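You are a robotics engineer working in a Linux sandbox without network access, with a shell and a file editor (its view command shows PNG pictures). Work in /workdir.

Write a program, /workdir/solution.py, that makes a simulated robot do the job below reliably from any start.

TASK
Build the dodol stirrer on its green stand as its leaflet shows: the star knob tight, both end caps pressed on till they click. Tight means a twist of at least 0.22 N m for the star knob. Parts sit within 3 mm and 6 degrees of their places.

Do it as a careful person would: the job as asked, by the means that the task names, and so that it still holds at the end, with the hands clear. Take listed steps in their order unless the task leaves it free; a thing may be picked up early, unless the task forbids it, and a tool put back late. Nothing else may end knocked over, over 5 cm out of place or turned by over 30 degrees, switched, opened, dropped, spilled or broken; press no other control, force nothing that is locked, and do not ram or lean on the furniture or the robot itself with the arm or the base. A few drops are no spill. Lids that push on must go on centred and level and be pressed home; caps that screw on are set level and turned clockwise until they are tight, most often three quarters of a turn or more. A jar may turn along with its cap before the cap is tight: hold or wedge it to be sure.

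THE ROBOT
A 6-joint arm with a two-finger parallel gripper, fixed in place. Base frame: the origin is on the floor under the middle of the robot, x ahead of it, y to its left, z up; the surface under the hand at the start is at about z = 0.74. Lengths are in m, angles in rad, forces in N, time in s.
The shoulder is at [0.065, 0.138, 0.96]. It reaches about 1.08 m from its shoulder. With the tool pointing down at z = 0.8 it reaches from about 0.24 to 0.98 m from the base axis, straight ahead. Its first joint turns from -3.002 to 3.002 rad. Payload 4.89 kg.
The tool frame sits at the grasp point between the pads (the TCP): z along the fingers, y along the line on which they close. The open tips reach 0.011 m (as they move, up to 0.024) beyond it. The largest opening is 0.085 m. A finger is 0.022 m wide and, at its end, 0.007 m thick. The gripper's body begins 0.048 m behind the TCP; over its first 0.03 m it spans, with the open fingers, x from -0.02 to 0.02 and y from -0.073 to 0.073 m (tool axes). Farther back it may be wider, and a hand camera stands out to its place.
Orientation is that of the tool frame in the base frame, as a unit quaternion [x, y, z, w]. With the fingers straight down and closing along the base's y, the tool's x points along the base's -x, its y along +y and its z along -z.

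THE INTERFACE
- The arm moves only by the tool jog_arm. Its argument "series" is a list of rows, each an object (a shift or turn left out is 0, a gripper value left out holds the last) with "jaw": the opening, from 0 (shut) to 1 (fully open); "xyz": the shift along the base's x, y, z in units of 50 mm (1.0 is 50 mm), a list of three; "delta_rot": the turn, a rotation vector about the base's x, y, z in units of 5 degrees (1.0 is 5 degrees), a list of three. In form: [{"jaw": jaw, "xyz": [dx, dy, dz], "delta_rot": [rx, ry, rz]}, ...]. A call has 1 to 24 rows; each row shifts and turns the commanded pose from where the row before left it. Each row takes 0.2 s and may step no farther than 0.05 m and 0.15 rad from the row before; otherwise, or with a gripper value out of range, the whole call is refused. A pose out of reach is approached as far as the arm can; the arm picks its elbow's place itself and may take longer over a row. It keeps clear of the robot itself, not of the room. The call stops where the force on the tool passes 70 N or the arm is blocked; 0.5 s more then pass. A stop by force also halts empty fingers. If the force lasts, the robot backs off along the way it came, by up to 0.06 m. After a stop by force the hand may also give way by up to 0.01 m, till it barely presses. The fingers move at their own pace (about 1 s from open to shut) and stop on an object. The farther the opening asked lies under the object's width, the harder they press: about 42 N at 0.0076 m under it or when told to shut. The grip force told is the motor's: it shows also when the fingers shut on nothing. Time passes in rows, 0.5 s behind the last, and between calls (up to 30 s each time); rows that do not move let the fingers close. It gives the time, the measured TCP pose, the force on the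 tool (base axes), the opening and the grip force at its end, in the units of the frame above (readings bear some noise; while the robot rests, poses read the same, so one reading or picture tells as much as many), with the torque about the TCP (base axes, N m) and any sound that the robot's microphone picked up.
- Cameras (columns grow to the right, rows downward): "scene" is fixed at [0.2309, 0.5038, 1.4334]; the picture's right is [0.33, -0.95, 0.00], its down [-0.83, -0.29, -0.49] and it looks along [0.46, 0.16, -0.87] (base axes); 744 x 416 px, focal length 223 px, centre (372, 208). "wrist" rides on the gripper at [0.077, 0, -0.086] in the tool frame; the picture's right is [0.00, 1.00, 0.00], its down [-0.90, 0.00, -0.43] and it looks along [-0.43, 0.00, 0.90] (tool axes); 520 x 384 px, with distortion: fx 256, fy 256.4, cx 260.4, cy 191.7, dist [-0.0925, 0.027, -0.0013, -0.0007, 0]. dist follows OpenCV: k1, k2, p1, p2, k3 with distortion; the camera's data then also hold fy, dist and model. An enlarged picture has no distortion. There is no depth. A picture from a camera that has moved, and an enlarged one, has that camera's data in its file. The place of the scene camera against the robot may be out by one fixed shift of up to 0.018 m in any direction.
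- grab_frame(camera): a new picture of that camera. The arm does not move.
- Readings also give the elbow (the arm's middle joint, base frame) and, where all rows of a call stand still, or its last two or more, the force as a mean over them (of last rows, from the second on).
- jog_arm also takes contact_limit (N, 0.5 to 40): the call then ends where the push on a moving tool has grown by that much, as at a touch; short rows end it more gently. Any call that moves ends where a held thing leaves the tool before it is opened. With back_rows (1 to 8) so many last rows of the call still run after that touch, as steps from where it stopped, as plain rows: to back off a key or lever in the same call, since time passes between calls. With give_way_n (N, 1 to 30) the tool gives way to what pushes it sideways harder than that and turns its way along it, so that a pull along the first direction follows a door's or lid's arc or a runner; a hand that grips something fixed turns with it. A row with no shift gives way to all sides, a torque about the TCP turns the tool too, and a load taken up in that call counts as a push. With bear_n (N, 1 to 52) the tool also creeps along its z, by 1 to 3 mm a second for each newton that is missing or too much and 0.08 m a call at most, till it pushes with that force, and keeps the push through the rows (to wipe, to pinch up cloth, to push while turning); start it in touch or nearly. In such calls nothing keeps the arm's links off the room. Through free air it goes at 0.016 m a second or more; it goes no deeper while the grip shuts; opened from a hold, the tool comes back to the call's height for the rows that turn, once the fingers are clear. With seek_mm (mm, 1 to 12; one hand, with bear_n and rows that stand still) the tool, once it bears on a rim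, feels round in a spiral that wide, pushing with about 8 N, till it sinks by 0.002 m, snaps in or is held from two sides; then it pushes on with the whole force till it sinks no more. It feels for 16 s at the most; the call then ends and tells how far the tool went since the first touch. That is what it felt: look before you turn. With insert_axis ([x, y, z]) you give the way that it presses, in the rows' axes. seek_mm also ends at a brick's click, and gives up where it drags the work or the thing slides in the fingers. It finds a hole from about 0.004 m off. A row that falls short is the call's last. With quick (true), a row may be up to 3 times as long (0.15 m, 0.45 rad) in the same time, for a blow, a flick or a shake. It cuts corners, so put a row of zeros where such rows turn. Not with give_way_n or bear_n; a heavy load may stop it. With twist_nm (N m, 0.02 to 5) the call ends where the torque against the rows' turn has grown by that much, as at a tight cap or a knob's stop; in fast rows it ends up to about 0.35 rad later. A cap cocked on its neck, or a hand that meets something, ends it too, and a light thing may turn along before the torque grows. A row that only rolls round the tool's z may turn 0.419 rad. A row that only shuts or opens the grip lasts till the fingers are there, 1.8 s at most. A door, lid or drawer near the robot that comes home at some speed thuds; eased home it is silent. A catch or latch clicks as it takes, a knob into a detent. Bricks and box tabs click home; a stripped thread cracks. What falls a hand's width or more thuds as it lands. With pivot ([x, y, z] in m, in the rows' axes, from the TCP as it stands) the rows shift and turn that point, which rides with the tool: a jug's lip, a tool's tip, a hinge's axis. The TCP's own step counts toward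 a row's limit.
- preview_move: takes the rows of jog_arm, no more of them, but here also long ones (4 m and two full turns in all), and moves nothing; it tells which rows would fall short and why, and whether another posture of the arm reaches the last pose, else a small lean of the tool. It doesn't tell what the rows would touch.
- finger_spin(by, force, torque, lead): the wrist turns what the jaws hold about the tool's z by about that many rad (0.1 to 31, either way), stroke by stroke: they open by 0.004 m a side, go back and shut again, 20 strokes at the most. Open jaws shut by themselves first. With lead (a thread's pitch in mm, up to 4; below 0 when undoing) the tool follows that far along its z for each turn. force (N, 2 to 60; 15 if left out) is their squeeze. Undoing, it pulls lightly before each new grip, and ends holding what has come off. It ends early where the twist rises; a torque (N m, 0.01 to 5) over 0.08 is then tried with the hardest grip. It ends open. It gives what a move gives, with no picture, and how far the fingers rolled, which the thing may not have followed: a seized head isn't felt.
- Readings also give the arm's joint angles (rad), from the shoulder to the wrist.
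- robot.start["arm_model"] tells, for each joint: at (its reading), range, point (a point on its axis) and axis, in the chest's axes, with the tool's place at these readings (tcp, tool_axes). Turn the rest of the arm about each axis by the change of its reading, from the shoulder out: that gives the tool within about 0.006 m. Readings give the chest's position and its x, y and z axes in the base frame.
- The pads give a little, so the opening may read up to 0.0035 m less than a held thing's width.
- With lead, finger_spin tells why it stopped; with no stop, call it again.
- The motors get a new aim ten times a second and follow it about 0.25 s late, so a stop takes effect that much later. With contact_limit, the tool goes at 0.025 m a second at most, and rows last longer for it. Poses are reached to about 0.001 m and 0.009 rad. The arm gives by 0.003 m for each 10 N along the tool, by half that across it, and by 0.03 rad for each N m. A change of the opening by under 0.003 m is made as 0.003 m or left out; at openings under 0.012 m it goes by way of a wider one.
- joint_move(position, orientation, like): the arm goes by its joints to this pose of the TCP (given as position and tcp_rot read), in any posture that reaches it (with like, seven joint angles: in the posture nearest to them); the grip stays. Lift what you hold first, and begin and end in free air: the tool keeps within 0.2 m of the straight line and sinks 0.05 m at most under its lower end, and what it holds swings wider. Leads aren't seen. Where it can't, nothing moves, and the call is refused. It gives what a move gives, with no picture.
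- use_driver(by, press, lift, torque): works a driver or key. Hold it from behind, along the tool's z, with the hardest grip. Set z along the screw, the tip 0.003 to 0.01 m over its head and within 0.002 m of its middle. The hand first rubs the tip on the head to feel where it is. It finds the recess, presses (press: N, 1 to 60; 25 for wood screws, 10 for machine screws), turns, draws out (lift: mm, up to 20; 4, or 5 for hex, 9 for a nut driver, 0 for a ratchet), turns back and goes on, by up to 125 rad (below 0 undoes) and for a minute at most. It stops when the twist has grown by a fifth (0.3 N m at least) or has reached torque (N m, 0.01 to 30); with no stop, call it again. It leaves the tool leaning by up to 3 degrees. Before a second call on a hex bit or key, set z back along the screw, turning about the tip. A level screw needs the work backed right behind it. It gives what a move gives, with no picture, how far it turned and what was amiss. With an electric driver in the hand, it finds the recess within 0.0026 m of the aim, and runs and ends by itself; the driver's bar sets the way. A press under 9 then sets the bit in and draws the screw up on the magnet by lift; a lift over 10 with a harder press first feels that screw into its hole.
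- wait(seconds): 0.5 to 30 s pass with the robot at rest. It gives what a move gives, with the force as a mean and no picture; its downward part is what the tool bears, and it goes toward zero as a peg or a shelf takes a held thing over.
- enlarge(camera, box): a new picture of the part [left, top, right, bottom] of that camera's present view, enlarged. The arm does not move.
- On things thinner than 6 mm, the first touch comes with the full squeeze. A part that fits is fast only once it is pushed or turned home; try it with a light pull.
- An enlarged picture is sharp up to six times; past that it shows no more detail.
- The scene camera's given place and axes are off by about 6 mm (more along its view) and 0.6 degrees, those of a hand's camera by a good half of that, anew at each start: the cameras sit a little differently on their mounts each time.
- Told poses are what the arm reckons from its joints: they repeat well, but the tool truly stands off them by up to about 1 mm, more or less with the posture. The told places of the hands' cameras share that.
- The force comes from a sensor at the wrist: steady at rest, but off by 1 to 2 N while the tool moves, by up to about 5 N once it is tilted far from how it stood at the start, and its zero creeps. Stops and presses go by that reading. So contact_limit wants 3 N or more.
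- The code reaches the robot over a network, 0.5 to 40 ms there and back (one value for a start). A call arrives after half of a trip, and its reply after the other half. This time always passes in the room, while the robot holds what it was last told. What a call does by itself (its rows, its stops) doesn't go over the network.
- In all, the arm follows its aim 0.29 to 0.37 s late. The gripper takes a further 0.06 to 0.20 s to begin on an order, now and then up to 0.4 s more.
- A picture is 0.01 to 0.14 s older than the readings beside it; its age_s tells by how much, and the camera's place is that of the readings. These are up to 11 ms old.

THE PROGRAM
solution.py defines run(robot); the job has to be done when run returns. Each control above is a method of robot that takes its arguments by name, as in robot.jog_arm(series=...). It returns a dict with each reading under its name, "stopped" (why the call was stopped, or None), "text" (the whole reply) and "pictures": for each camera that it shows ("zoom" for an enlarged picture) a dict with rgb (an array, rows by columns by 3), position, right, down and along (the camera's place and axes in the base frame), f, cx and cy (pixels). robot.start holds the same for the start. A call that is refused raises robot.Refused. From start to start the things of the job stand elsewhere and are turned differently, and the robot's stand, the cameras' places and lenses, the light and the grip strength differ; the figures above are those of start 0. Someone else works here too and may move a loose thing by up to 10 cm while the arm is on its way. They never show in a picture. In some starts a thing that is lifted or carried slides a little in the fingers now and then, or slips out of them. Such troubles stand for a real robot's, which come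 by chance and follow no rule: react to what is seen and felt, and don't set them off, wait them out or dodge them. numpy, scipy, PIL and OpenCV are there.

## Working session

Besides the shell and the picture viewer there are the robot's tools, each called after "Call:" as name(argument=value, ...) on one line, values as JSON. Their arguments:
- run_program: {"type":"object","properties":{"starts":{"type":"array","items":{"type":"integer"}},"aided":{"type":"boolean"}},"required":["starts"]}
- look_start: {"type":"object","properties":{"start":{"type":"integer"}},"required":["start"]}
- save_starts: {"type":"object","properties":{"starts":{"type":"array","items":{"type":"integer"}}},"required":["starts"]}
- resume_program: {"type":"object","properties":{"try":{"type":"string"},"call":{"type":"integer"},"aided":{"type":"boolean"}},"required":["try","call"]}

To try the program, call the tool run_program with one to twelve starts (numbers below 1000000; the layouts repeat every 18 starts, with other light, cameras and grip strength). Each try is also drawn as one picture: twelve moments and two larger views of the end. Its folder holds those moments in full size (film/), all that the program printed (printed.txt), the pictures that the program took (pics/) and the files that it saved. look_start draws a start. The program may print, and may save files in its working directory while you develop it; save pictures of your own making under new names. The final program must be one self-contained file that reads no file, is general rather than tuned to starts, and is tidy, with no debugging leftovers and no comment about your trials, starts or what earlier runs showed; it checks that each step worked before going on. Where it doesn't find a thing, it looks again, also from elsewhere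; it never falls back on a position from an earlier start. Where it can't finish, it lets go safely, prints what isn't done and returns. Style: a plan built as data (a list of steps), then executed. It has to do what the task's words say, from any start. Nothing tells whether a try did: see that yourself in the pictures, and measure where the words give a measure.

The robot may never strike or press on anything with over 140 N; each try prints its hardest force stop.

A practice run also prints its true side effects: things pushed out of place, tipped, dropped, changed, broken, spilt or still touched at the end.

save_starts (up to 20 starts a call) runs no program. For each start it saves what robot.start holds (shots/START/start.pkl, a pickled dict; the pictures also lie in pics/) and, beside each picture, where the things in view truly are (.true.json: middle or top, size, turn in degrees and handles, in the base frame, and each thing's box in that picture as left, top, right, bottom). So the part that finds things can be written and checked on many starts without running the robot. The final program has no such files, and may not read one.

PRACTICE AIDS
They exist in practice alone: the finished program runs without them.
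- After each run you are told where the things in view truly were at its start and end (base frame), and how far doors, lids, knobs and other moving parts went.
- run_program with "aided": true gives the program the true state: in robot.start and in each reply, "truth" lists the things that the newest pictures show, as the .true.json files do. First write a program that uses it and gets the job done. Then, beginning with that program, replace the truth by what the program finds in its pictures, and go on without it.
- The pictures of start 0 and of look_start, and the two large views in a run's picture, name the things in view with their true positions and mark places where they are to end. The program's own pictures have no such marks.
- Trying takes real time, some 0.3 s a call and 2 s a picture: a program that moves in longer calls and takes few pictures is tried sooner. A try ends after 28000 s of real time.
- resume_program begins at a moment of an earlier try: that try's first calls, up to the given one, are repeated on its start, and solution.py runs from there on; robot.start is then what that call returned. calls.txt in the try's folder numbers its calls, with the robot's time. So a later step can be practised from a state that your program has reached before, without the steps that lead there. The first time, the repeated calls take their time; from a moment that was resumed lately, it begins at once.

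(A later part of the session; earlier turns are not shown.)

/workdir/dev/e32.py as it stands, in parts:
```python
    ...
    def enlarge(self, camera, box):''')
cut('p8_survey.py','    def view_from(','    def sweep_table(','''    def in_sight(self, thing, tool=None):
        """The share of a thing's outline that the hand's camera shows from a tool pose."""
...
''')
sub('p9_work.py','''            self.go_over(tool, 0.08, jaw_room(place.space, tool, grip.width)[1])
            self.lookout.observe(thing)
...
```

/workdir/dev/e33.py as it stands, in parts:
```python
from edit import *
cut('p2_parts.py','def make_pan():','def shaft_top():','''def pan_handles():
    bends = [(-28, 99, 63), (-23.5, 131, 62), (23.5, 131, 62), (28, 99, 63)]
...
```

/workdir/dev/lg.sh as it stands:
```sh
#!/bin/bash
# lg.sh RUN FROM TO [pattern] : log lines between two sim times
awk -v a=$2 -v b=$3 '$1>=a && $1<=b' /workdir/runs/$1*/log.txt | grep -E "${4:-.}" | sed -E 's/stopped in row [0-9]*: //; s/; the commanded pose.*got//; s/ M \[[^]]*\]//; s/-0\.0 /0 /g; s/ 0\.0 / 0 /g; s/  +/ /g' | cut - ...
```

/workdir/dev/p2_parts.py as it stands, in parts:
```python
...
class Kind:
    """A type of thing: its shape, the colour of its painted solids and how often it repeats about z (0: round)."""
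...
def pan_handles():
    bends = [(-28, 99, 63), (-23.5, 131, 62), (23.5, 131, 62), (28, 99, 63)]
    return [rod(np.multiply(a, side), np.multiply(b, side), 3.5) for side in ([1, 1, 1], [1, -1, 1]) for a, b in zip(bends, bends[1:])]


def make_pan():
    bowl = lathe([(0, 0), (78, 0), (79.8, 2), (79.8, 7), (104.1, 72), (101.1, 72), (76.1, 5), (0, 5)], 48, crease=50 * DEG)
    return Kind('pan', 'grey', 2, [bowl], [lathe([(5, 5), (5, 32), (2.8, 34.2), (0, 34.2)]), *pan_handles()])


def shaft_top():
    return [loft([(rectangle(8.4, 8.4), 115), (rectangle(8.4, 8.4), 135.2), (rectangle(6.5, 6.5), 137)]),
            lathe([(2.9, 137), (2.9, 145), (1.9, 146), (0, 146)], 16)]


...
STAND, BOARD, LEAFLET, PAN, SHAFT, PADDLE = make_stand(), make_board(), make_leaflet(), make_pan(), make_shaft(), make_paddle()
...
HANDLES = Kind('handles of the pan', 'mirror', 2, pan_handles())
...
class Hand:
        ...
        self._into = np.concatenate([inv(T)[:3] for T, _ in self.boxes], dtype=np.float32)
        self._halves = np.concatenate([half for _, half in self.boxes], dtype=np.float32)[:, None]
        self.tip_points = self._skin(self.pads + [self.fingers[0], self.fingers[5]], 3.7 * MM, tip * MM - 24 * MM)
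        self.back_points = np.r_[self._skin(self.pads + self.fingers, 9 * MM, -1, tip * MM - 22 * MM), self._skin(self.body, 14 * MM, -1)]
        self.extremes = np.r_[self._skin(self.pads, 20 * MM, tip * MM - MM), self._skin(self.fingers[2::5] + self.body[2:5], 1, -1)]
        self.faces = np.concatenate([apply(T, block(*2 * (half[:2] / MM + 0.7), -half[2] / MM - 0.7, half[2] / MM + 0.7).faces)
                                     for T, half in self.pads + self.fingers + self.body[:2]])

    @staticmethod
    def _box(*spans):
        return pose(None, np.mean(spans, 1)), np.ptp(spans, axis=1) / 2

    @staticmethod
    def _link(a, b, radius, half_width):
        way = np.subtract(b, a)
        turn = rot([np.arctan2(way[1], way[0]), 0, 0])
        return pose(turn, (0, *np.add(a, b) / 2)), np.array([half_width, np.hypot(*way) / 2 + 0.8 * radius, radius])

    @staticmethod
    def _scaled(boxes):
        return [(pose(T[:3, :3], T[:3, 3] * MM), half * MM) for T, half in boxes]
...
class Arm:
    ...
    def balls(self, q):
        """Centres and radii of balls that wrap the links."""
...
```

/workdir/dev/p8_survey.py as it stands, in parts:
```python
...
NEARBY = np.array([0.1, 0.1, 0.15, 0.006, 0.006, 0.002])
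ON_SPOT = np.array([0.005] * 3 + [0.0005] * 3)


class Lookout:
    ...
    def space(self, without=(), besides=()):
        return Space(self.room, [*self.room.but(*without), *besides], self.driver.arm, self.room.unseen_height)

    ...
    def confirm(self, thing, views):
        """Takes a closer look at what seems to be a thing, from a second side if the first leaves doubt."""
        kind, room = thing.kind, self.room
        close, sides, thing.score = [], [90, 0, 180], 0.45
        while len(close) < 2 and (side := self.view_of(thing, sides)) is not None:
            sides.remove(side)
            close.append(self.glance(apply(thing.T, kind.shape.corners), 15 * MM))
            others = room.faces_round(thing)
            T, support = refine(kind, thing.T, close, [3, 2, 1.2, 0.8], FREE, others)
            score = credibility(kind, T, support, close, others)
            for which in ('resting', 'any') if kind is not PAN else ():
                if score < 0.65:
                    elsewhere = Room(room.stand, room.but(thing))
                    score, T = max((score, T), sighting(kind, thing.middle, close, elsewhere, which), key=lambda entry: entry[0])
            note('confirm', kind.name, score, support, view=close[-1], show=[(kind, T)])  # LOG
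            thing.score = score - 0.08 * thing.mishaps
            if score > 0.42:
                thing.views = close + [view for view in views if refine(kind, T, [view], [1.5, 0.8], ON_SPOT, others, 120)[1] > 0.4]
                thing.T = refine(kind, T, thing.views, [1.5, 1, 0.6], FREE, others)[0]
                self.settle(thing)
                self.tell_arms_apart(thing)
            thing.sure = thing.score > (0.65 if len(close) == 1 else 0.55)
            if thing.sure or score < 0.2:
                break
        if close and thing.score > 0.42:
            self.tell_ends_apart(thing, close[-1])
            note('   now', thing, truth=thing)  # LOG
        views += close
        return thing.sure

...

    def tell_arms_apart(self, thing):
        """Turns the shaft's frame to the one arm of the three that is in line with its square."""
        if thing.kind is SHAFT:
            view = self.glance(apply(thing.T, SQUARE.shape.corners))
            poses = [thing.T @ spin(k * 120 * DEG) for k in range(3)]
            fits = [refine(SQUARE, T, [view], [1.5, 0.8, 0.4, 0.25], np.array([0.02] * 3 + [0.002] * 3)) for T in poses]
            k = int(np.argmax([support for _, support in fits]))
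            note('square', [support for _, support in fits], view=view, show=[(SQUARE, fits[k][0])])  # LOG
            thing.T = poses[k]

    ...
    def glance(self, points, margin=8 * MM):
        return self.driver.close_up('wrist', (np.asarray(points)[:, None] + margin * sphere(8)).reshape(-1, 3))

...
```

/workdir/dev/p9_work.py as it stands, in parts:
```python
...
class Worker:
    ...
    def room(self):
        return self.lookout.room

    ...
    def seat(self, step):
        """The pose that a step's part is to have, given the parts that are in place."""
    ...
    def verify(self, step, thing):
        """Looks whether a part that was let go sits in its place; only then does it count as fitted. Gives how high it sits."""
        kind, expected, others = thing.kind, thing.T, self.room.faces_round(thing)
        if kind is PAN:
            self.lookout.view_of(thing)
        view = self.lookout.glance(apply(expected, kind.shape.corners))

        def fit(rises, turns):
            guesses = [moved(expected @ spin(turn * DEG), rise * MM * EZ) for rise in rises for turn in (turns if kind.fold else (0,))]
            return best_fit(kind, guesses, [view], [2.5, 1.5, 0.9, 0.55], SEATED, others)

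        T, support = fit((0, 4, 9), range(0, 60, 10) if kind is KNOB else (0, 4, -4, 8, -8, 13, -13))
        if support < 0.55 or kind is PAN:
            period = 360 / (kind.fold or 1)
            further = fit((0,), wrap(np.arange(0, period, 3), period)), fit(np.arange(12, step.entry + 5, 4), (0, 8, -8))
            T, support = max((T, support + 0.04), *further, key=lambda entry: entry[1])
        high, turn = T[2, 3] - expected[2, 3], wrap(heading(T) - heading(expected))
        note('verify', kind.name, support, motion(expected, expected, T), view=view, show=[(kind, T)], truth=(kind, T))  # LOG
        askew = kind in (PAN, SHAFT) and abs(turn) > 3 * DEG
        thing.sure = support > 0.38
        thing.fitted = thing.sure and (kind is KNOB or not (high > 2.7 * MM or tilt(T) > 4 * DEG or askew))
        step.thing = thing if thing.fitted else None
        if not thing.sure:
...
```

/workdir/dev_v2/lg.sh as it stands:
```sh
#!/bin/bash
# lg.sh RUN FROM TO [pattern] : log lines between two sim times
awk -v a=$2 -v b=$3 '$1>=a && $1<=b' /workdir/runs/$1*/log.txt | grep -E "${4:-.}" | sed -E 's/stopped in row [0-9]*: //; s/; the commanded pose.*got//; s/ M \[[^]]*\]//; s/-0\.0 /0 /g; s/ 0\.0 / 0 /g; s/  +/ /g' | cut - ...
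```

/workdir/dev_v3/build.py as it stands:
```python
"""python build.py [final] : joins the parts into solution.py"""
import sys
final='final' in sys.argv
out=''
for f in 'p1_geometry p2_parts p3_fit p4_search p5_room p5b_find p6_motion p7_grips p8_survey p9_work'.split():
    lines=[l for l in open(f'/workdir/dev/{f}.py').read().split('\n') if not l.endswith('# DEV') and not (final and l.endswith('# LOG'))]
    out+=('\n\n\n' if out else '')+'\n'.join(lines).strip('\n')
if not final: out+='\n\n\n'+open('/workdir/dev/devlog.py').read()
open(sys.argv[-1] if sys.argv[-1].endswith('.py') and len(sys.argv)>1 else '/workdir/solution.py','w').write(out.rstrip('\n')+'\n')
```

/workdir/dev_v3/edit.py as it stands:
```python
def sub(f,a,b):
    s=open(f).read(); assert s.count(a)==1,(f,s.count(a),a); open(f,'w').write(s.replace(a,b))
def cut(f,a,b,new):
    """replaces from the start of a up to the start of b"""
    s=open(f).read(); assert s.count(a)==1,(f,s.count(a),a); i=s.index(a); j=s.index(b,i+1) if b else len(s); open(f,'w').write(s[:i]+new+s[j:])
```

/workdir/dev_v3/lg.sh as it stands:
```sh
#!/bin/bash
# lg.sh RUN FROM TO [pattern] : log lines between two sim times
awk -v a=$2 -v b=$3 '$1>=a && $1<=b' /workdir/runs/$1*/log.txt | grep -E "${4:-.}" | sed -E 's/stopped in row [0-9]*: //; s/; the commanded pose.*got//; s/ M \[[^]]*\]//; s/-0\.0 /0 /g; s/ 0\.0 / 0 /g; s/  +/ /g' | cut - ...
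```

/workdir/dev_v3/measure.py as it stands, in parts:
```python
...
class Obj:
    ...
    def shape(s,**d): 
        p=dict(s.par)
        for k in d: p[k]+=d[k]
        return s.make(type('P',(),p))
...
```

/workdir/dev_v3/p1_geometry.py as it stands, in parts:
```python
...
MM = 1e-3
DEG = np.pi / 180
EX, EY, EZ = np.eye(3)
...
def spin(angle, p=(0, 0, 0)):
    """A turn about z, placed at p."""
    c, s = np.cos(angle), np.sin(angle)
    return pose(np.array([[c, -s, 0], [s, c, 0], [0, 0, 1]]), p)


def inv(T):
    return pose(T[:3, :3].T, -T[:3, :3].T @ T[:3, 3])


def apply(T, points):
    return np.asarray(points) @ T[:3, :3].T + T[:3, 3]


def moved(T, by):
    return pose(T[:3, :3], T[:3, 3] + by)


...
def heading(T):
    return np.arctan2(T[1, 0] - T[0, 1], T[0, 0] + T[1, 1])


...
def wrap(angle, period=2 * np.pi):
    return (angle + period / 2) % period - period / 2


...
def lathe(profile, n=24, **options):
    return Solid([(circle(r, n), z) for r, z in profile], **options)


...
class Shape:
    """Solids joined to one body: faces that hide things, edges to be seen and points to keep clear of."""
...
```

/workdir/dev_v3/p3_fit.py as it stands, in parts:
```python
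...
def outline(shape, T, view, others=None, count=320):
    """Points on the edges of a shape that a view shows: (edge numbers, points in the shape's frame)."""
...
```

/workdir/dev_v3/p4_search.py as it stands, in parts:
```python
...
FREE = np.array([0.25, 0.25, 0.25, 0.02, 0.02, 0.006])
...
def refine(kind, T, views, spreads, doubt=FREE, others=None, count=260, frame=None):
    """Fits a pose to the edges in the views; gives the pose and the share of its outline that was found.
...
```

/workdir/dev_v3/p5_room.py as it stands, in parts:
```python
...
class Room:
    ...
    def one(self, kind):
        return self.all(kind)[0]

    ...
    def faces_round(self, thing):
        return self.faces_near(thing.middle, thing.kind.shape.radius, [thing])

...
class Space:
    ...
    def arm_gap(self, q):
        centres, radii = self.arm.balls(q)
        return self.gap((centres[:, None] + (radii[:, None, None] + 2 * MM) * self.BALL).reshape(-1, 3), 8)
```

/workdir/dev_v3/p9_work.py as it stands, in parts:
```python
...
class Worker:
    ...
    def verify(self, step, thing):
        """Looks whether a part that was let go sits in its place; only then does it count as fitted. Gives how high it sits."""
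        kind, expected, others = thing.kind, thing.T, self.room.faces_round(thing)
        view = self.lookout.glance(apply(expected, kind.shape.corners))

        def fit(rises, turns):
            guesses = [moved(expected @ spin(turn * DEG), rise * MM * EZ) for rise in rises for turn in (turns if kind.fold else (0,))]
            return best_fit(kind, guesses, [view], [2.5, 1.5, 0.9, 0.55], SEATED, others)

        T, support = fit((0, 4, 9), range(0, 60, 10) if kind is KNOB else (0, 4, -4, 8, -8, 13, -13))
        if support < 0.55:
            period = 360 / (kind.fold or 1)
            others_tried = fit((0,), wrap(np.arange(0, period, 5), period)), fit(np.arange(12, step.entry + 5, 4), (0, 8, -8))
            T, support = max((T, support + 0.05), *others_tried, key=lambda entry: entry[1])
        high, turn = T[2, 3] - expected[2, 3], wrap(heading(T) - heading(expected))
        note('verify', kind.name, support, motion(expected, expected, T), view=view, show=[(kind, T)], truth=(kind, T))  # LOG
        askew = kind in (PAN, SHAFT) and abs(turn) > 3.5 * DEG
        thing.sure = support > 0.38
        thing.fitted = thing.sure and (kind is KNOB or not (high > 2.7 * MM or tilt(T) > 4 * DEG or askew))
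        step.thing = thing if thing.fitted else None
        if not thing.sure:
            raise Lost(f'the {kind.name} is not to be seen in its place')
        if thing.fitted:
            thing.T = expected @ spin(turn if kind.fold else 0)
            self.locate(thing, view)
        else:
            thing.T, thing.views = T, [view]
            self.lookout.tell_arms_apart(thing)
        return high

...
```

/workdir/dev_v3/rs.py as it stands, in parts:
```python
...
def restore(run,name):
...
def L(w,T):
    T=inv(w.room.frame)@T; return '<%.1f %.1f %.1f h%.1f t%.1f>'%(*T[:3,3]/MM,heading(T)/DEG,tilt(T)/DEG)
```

```bash
cd /workdir/dev; cat > e34.py <<'E'
from edit import *
sub('p2_parts.py',"    bends = [(-28, 99, 63), (-23.5, 131, 62), (23.5, 131, 62), (28, 99, 63)]\n","    bends = [(-27, 100, 64), (-24.5, 124, 64), (-18, 130, 64), (18, 130, 64), (24.5, 124, 64), (27, 100, 64)]\n")
sub('p8_survey.py','''    def tell_arms_apart(self, thing):''','''    def by_handles(self, thing, view):
        """The pan's pose, turned to where a view shows the most of its handles."""
        others = np.r_[self.room.faces_round(thing), apply(thing.T, BOWL.faces)]
        fits = [refine(HANDLES, thing.T @ spin(turn), [view], [3, 1.5, 0.9], TURNING, others, 120) for turn in np.arange(-90, 90, 3) * DEG]
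        return max(fits, key=lambda fit: (fit[1] - 0.15) * len(outline(HANDLES.shape, fit[0], view, others, 1000)[0]))[0]

    def tell_arms_apart(self, thing):''')
sub('p8_survey.py',"ON_SPOT = np.array([0.005] * 3 + [0.0005] * 3)\n","ON_SPOT = np.array([0.005] * 3 + [0.0005] * 3)\nTURNING = np.array([1e-6, 1e-6, 0.03, 1e-6, 1e-6, 1e-6])\n")
sub('p8_survey.py','''            others = room.faces_round(thing)
            T, support = refine(kind, thing.T, close, [3, 2, 1.2, 0.8], FREE, others)
''','''            others = room.faces_round(thing)
            T, support = refine(kind, thing.T, close, [3, 2, 1.2, 0.8], FREE, others)
            if kind is PAN:
                T, support = refine(kind, self.by_handles(T, close[-1], others), close, [1.2, 0.8], FREE, others)
''')
sub('p8_survey.py','''    def by_handles(self, thing, view):
        """The pan's pose, turned to where a view shows the most of its handles."""
        others = np.r_[self.room.faces_round(thing), apply(thing.T, BOWL.faces)]
        fits = [refine(HANDLES, thing.T @ spin(turn),''','''    @staticmethod
    def by_handles(T, view, others):
        """The pan's pose, turned to where a view shows the most of its handles."""
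        others = np.r_[others, apply(T, Shape(pan_bowl()).faces)]
        fits = [refine(HANDLES, T @ spin(turn),''')
cut('p2_parts.py','def make_pan():','def shaft_top():','''def pan_bowl():
    return lathe([(0, 0), (78, 0), (79.8, 2), (79.8, 7), (104.1, 72), (101.1, 72), (76.1, 5), (0, 5)], 48, crease=50 * DEG)


def make_pan():
    return Kind('pan', 'grey', 2, [pan_bowl()], [lathe([(5, 5), (5, 32), (2.8, 34.2), (0, 34.2)]), *pan_handles()])


''')
sub('p9_work.py','''        view = self.lookout.glance(apply(expected, kind.shape.corners))

        def fit(rises, turns):
            guesses = [moved(expected @ spin(turn * DEG), rise * MM * EZ) for rise in rises for turn in (turns if kind.fold else (0,))]''','''        view = self.lookout.glance(apply(expected, kind.shape.corners))
        likely = self.lookout.by_handles(expected, view, others) if kind is PAN else expected

        def fit(rises, turns):
            turns = (0,) if kind is PAN or not kind.fold else turns
            guesses = [moved(likely @ spin(turn * DEG), rise * MM * EZ) for rise in rises for turn in turns]''')
sub('p9_work.py',"if support < 0.55 or kind is PAN:","if support < 0.55:")
sub('p9_work.py',"np.arange(0, period, 3)","np.arange(0, period, 5)")
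E
python e34.py; python build.py; cat > t27.py <<'E'
from rs import *
for run in ('014_start18','014_start19','014_start26','014_start27','014_start30','014_start32'):
    ns=[int(l.split('#')[-1]) for l in open(f'/workdir/runs/{run}/log.txt') if 'verify pan' in l][:7]
    for n in ns:
        w=restore(run,n); th=w.room.one(PAN); step=w.plan[0]; th.T=w.seat(step); th.fitted=False
        tr=[t for t in w.D['truth'] if t['name']=='stirrer pan'][0]
        w.lookout.view_of=lambda *a:0; w.lookout.glance=lambda *a:w.view
        try: high=w.verify(step,th)
        except Trouble as e: print(e); continue
        print(run,n,'true',round(wrap(tr['yaw']-heading(w.room.frame)/DEG,180),1),tr['tilt'],'est',L(w,th.T),th.fitted,round(high/MM,1))
E
python t27.py; ./lg.sh 014_start19 380 1510 "TROUBLE|SOUND|work|seek"
```

```text
014_start18 44 true -4.0 0 est <0.2 0.8 11.0 h-4.0 t0.4> False 1.0
014_start18 52 true 64.0 0 est <0.6 -0.5 10.8 h63.9 t0.5> False 0.8
014_start18 60 true -30.0 0 est <1.2 0.0 11.2 h-29.5 t0.4> False 1.2
014_start18 69 true 40.0 0 est <0.5 0.1 11.4 h39.8 t0.5> False 1.4
014_start18 76 true -67.0 0 est <0.9 0.2 11.1 h-66.9 t0.4> False 1.1
014_start18 86 true 4.0 0 est <0.3 -0.4 10.7 h3.7 t0.4> False 0.7
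014_start18 113 true 4.0 0 est <0.5 -0.0 10.8 h3.7 t0.5> False 0.8
014_start19 26 true 3.0 0 est <1.4 0.1 10.0 h2.5 t0.0> True 1.8
014_start19 35 true 68.0 0 est <0.7 -0.7 11.0 h67.6 t0.5> False 1.0
014_start19 49 true -32.0 0 est <0.7 -0.9 10.7 h-30.8 t0.5> False 0.7
014_start19 57 true 40.0 0 est <1.1 -0.9 10.3 h39.7 t0.5> False 0.3
014_start19 66 true -69.0 0 est <0.5 -1.0 10.6 h-68.1 t0.3> False 0.6
014_start19 73 true 0.0 0 est <1.6 -1.4 10.0 h-0.6 t0.0> True 0.6
014_start19 81 true 65.0 0 est <1.6 -1.8 9.5 h65.3 t0.7> False -0.5
014_start26 46 true -0.0 0 est <1.2 0.0 10.0 h-0.3 t0.0> True 0.4
014_start26 62 true 88.0 4 est <-0.6 0.2 16.2 h85.4 t0.9> False 6.2
014_start26 70 true 3.0 0 est <0.6 0.3 10.4 h3.1 t0.4> False 0.4
014_start26 72 true 3.0 0 est <-0.2 0.4 10.2 h3.2 t0.3> False 0.2
014_start26 88 true 68.0 0 est <0.8 0.9 10.5 h67.6 t0.3> False 0.5
014_start26 97 true -42.0 0 est <0.8 1.5 10.3 h-41.4 t0.5> False 0.3
014_start26 105 true 21.0 0 est <0.4 0.9 10.2 h21.4 t0.4> False 0.2
014_start27 38 true -3.0 0 est <0.7 -0.4 10.1 h-3.1 t0.3> False 0.1
014_start27 52 true 64.0 0 est <0.4 0.4 9.8 h63.3 t0.4> False -0.2
014_start27 61 true -41.0 0 est <0.9 0.0 9.9 h-40.7 t0.4> False -0.1
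014_start27 69 true 31.0 0 est <0.1 -0.2 10.0 h31.5 t0.4> False 0.0
014_start27 78 true -66.0 0 est <-0.5 -0.4 10.2 h-65.0 t0.3> False 0.2
014_start27 86 true -2.0 0 est <1.1 -0.0 10.0 h-1.7 t0.0> True -0.0
014_start27 101 true 66.0 0 est <0.4 -0.8 10.3 h66.0 t0.4> False 0.3
014_start30 44 true -1.1 0 est <1.0 0.5 10.0 h-0.8 t0.0> True 0.3
014_start30 66 true -86.1 4 est <-0.4 0.2 16.8 h-85.2 t1.3> False 6.8
014_start30 74 true -5.1 0 est <0.1 -0.7 10.7 h-4.7 t0.4> False 0.7
014_start30 77 true -5.1 0 est <-0.0 -0.6 10.4 h-4.7 t0.5> False 0.4
014_start30 95 true 87.9 4 est <-0.6 -0.3 15.9 h87.6 t0.8> False 5.9
014_start30 103 true 1.9 0 est <1.2 0.2 10.0 h2.0 t0.0> True 0.6
014_start30 110 true 87.9 4 est <-0.7 -0.3 16.4 h87.7 t1.0> False 6.4
014_start32 48 true -3.0 0 est <0.8 0.3 10.0 h-2.9 t0.0> True 0.3
014_start32 59 true 68.0 0 est <-0.5 -0.3 10.6 h68.3 t0.1> False 0.6
014_start32 66 true -40.0 0 est <0.5 -0.2 10.0 h-39.5 t0.4> False 0.0
014_start32 75 true 39.0 0 est <-0.1 -0.3 10.0 h39.2 t0.4> False -0.0
014_start32 82 true -64.0 0 est <0.7 -0.2 10.1 h-64.1 t0.3> False 0.1
014_start32 89 true -4.0 0 est <0.4 -0.5 10.4 h-3.4 t0.3> False 0.4
014_start32 106 true -89.0 4 est <-1.0 0.3 16.1 h-89.4 t0.5> False 6.1
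 512 work 6 None [-0.24 0.25 0.34] F [-0.1 0.1 0.9] w 9.9
 567 work 6 None [-0.36 0.034 5.6] F [-3.1 2.0 0.5] w 9.9
 574 work 8 None [0.33 0.25 0.56] F [-0.9 -0.3 3.9] w 9.9
 584 TROUBLE pan the pan does not get to its place
 663 work 6 None [0.011 -0.37 0.31] F [-0.5 0 0.5] w 9.7
 819 work 6 the arm was blocked (forearm on something outside); the commanded pose is now the measured one [1.1 0.58 6.0] F [-0.5 -1.9 -1.4] w 49.9
1025 work 6 None [-1.4 0.42 12.9] F [-2.4 3.7 0.6] w 44.0
1033 work 8 None [-1.8 -0.23 8.0] F [-2.0 1.7 4.3] w 44.0
1040 work 8 None [-1.2 0.27 -1.0] F [-0.3 0.4 0.6] w 44.0
1049 TROUBLE star knob the star knob is not where it was seen
1316 TROUBLE large gear the large gear is not where it was seen
1462 SOUND snap
1499 SOUND snap
```

```bash
cd /workdir/dev; grep -c "arm was blocked" ../runs/01[1-4]*/replies.txt | grep -v ":0"; ./lg.sh 014_start19 785 830; grep -B1 -A0 "arm was blocked" ../runs/014_start19/replies.txt | cut -c1-900;  ./lg.sh 014_start19 1005 1047
```

```text
../runs/012_start44/replies.txt:5
../runs/014_start19/replies.txt:1
../runs/014_start26/replies.txt:15
 787 lower False [0.43 -0.43 -0.11] F [-0.5 0.3 0.0] w 12.1
 791 verify paddle shaft 0.66 (-0.1 -0.4 0.6 | -0.2 0.1 -0.5) ERR 1 -1 1 y0 t0 #182
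 791 parent paddle shaft 0.62 (-0.2 -0.1 0 | 0 0 -0.1) ERR 1 -1 -0 y0 t0 #183
 791 pick paddle 6.6 w 50.0 slant 67.5 to <260.1 30.1 10.0 h0 t0.0> False
 797 observe paddle 0.81 0.81 1.7 #184
 797 now <284.3 4.8 10.4 h-98.5 t83.6> level ERR 1 0 -0 y0 t1
 798 observe paddle 0.81 0.8 1.8 #185
 798 now <284.2 4.8 10.4 h-98.4 t83.6> level ERR 1 0 -0 y1 t1
 801 down False [-0.013 -0.88 -0.12]
 803 shut 49.9 26.6 F [-0.4 0 0.8] w 49.9
 805 hold paddle 0.7 (0.4 -0.4 -0.1 | 0 0.8 0.1) or 0.71 (-0.9 -0.4 1.1 | 0.2 3.6 0.1) 49.9 ERR 1 -1 1 y0 t1 #186
 809 hold paddle 0.63 (0.7 0 0.4 | 0 -1.1 0.0) or 0.72 (-0.6 -0.1 2.1 | 0 0.7 0.2) 49.9 ERR 1 0 -1 y-0 t-0 #187
 809 parent parts board 0.73 (0.1 -0.2 0 | 0 0 0.5) #188
 812 hold paddle 0.68 (0.1 0 0.2 | 0 -0.5 0.0) or 0.73 (-1.0 0 1.4 | 0 1.1 0.0) 49.9 ERR 1 0 -1 y0 t1 #189
 812 parent parts board 0.77 (-0.2 -0.3 0 | 0 0 -0.1) #190
 817 lower False [0.35 1.8 12.2] F [0.4 -1.2 -0.8] w 49.9
 819 work 6 the arm was blocked (forearm on something outside); the commanded pose is now the measured one [1.1 0.58 6.0] F [-0.5 -1.9 -1.4] w 49.9
 822 observe paddle 0.85 0.88 1.8 #191
 822 now <259.8 28.6 10.0 h2.2 t0.0> level ERR 1 -1 0 y1 t0
 822 pick paddle 0.91 w 16.0 slant 0 to <47.6 -1.3 17.0 h-0.6 t0.0> True
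 826 observe paddle 0.8 0.82 1.8 #192
 826 now <259.9 29.7 10.0 h0.9 t0.0> level ERR 1 0 0 y-0 t0
 828 observe paddle 0.82 0.85 1.2 #193
 828 now <259.8 29.7 10.0 h0.9 t0.0> level ERR 1 0 0 y-0 t0
jog_arm {'series': 20, 'bear_n': 6, 'insert_axis': [0, 0, -1]}
   time_s: 819.1 | position: [0.5449, 0.5077, 0.8241] | tcp_rot: [-0.33, 0.765, 0.218, 0.508] | wrist_force: [-0.5, -1.9, -1.4] | torque: [-0.02, 0.03, 0.18] | grip_width: 0.0499 | grip_force: 26.7 | joint angles: [0.522, 0.939, 0.0, 2.005, 4.1, 1.304, -0.117] | elbow: [0.3541, 0.1769, 1.2111] | joints allow a turn about the tool's z of: [3.142, -2.793] | the forearm leant on something, up to 77 N | chest position: [-0.0004, 0.0001, 0.9599] | chest axes: [[1.0, 0.0, 0.0005], [0.0, 1.0, 0.0], [-0.0005, 0.0, 1.0]] | hardest press of base, trunk or arm so far: 77 N | stops so far: 1 | stopped in row 6: the arm was blocked (forearm on something outside); the commanded pose is now the measured one
1005 shut 44.0 26.2 F [-0.5 -0.7 1.3] w 44.0
1007 hold gear arm 0.84 (-0.3 -0.6 0 | -0.2 0.2 0.2) or 0.85 (-0.3 -0.6 -0.3 | -0.2 0.2 0.2) 44.0 ERR 0 -0 -0 y-0 t1 #243
1014 hold gear arm 0.75 (0.1 -0.1 0 | 0 0 0.0) or 0.76 (0.1 -0.1 -0.1 | 0 -0.1 0.0) 44.0 ERR -0 0 1 y-0 t-1 #244
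1014 parent stand 0.77 (0.1 -0.4 0 | 0 0 -0.0) #245
1017 hold gear arm 0.76 (-0.1 0 0 | 0 0 0.0) or 0.76 (-0.1 0 0 | 0 0.2 0.0) 44.0 ERR 0 -1 0 y-0 t0 #246
1017 parent stand 0.73 (0 0.3 0 | 0 0 0.0) #247
1021 lower True [-1.0 -0.53 16.9] F [0.1 0.2 -1.6] w 44.0
1025 work 6 None [-1.4 0.42 12.9] F [-2.4 3.7 0.6] w 44.0
1033 work 8 None [-1.8 -0.23 8.0] F [-2.0 1.7 4.3] w 44.0
1040 work 8 None [-1.2 0.27 -1.0] F [-0.3 0.4 0.6] w 44.0
1045 verify gear arm 0.73 (-0.5 -0.6 0 | 0 -0.1 0.5) ERR 0 0 0 y0 t0 #248
1045 parent gear arm 0.7 (-0.6 -0.6 0 | 0 0 -0.0) ERR 0 0 -0 y0 t0 #249
1045 pick star knob 0.17 w 39.0 slant 0 to <142.0 0 118.6 h0.0 t0.0> True
```

```bash
cd /workdir/dev; grep -hE "leant|arm was blocked" ../runs/01[1-4]*/replies.txt | sed -E 's/.*time_s: ([0-9.]*).*joint angles: (\[[^]]*\]).*(the [a-z ]* leant[^|]*)\|.*/\1 \2 \3/' | cut -c1-200; grep -lE "leant" ../runs/*/replies.txt; cat > t28.py <<'E'
from rs import *
w=restore('014_start19',190); arm=w.driver.arm
q=np.array([0.522, 0.939, 2.005, 4.1, 1.304, -0.117]); F=inv(w.room.frame)
c,r=arm.balls(q)
sp=w.lookout.space([w.held])
for a,b in zip(apply(F,c)/MM,r/MM):
    if a[2]<200: print(a.round(),b)
print(sp.arm_gap(q))
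for t in w.room.things: print(t.kind.name,L(w,t.T))
E
python t28.py; ls ../runs/014_start19/film/
```

```text
217.4 [-0.557, 0.831, 0.0, 2.145, 3.951, 1.112, -0.293] the forearm leant on something, up to 6 N 
174.1 [-0.374, 0.998, 0.0, 1.752, 3.901, 1.232, -0.157] the forearm leant on something, up to 80 N 
175.4 [-0.374, 0.997, 0.0, 1.752, 3.906, 1.225, -0.164] the forearm leant on something, up to 77 N 
176.7 [-0.382, 0.998, 0.0, 1.747, 3.897, 1.196, -0.183] the forearm leant on something, up to 76 N 
177.8 [-0.382, 1.0, 0.0, 1.742, 3.897, 1.194, -0.185] the forearm leant on something, up to 73 N 
178.8 [-0.382, 1.0, 0.0, 1.74, 3.899, 1.197, -0.182] the forearm leant on something, up to 71 N 
179.8 [-0.38, 1.002, 0.0, 1.737, 3.899, 1.199, -0.182] the forearm leant on something, up to 22 N 
181.7 [-0.38, 0.874, 0.0, 1.775, 3.807, 1.199, -0.182] the forearm leant on something, up to 22 N 
817.4 [0.534, 0.927, 0.0, 2.007, 4.096, 1.333, -0.101] the forearm leant on something, up to 56 N 
819.1 [0.522, 0.939, 0.0, 2.005, 4.1, 1.304, -0.117] the forearm leant on something, up to 77 N 
820.6 [0.522, 0.942, 0.0, 2.002, 4.103, 1.304, -0.117] the forearm leant on something, up to 28 N 
822.5 [0.522, 0.791, 0.0, 2.046, 3.992, 1.304, -0.117] the forearm leant on something, up to 6 N 
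137.3 [-0.377, 0.969, 0.0, 1.766, 3.958, 1.215, -0.127] the forearm leant on something, up to 101 N 
139.6 [-0.387, 0.995, 0.0, 1.754, 3.979, 1.189, -0.14] the forearm leant on something, up to 74 N 
141.0 [-0.387, 0.995, 0.0, 1.756, 3.981, 1.187, -0.14] the forearm leant on something, up to 19 N 
142.4 [-0.393, 0.997, 0.0, 1.751, 3.969, 1.171, -0.145] the forearm leant on something, up to 71 N 
143.9 [-0.398, 0.998, 0.0, 1.744, 3.955, 1.145, -0.14] the forearm leant on something, up to 79 N 
145.0 [-0.4, 1.0, 0.0, 1.738, 3.955, 1.143, -0.136] the forearm leant on something, up to 76 N 
147.1 [-0.38, 0.902, 0.0, 1.789, 3.896, 1.208, -0.138] the forearm leant on something, up to 24 N 
154.8 [-0.372, 0.977, 0.0, 1.759, 3.976, 1.223, -0.12] the forearm leant on something, up to 79 N 
157.1 [-0.38, 1.0, 0.0, 1.749, 3.992, 1.199, -0.133] the forearm leant on something, up to 79 N 
158.5 [-0.38, 1.0, 0.0, 1.751, 3.993, 1.196, -0.133] the forearm leant on something, up to 19 N 
159.9 [-0.389, 1.004, 0.0, 1.742, 3.993, 1.171, -0.136] the forearm leant on something, up to 135 N 
161.3 [-0.394, 1.005, 0.0, 1.737, 3.981, 1.148, -0.134] the forearm leant on something, up to 76 N 
162.8 [-0.394, 1.004, 0.0, 1.737, 3.979, 1.148, -0.134] the forearm leant on something, up to 24 N 
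164.2 [-0.394, 1.004, 0.0, 1.737, 3.981, 1.148, -0.134] the forearm leant on something, up to 16 N 
165.4 [-0.398, 1.007, 0.0, 1.731, 3.976, 1.141, -0.133] the forearm leant on something, up to 80 N 
166.9 [-0.398, 1.005, 0.0, 1.733, 3.976, 1.141, -0.134] the forearm leant on something, up to 38 N 
168.7 [-0.377, 0.911, 0.0, 1.787, 3.918, 1.218, -0.126] the forearm leant on something, up to 15 N 
178.2 [-0.374, 1.018, 0.0, 1.735, 4.009, 1.215, -0.117] the forearm leant on something, up to 79 N 
179.8 [-0.379, 1.018, 0.0, 1.733, 4.011, 1.194, -0.127] the forearm leant on something, up to 77 N 
181.2 [-0.379, 1.016, 0.0, 1.733, 4.011, 1.196, -0.127] the forearm leant on something, up to 20 N 
182.6 [-0.379, 1.018, 0.0, 1.733, 4.013, 1.194, -0.127] the forearm leant on something, up to 18 N 
184.1 [-0.389, 1.019, 0.0, 1.724, 4.009, 1.164, -0.131] the forearm leant on something, up to 100 N 
185.5 [-0.394, 1.021, 0.0, 1.717, 3.995, 1.147, -0.122] the forearm leant on something, up to 73 N 
186.6 [-0.394, 1.023, 0.0, 1.714, 3.992, 1.143, -0.122] the forearm leant on something, up to 73 N 
187.9 [-0.396, 1.025, 0.0, 1.709, 3.992, 1.143, -0.12] the forearm leant on something, up to 20 N 
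189.7 [-0.396, 0.899, 0.0, 1.749, 3.903, 1.143, -0.122] the forearm leant on something, up to 19 N 
../runs/012_start42/replies.txt
../runs/012_start44/replies.txt
../runs/014_start19/replies.txt
../runs/014_start26/replies.txt
[ 374. -299.  183.] 42.99999999999999
[ 376. -289.  135.] 42.99999999999999
[ 379. -280.   87.] 42.99999999999999
[ 403. -286.   87.] 42.99999999999999
[ 354. -273.   87.] 42.99999999999999
[ 305. -260.   87.] 42.99999999999999
[ 256. -247.   87.] 42.99999999999999
[ 255. -253.   73.] 42.99999999999999
[ 259. -237.  111.] 42.99999999999999
[ 263. -220.  149.] 42.99999999999999
[ 268. -204.  187.] 42.99999999999999
[ 267. -231.  188.] 42.99999999999999
[ 266. -196.  173.] 42.99999999999999
[ 265. -160.  158.] 42.99999999999999
[ 264. -125.  143.] 42.99999999999999
12
stand <0.0 0.0 -0.0 h-0.0 t0.0>
leaflet <-117.9 139.2 0.0 h-1.0 t0.0>
parts board <345.2 -20.1 0.0 h0.4 t0.0>
pan <-0.2 -0.8 10.0 h0.7 t0.0>
gear arm <84.4 -262.4 0.0 h-176.4 t0.0>
large gear <226.5 -276.6 0.0 h108.5 t0.0>
small gear <332.1 -181.9 8.0 h107.2 t0.0>
brass bush <332.1 -69.9 8.0 h39.6 t0.0>
yellow end cap <503.6 -195.9 -0.0 h41.5 t0.0>
blue end cap <513.4 -57.4 0.0 h51.0 t0.0>
star knob <408.7 -276.8 0.0 h67.0 t0.0>
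paddle <247.1 171.2 7.0 h-105.9 t84.2>
paddle <57.8 -134.5 7.9 h134.7 t81.5>
paddle <259.9 30.3 78.3 h-179.7 t0.9>
crank <205.4 -1.7 0.0 h-93.5 t0.0>
paddle shaft <-0.4 -0.8 15.0 h-0.6 t0.0>
00_0s.png
01_64s.png
02_113s.png
03_165s.png
04_234s.png
05_369s.png
06_508s.png
07_781s.png
08_912s.png
09_1067s.png
10_1326s.png
11_1506s.png
```

```bash
cd /workdir/dev; wc -l p*.py devlog.py; cat t28.py
```

```text
   223 p1_geometry.py
   280 p2_parts.py
   176 p3_fit.py
   248 p4_search.py
   142 p5_room.py
   160 p5b_find.py
   247 p6_motion.py
   258 p7_grips.py
   267 p8_survey.py
   566 p9_work.py
   125 devlog.py
  2692 total
from rs import *
w=restore('014_start19',190); arm=w.driver.arm
q=np.array([0.522, 0.939, 2.005, 4.1, 1.304, -0.117]); F=inv(w.room.frame)
c,r=arm.balls(q)
sp=w.lookout.space([w.held])
for a,b in zip(apply(F,c)/MM,r/MM):
    if a[2]<200: print(a.round(),b)
print(sp.arm_gap(q))
for t in w.room.things: print(t.kind.name,L(w,t.T))
```

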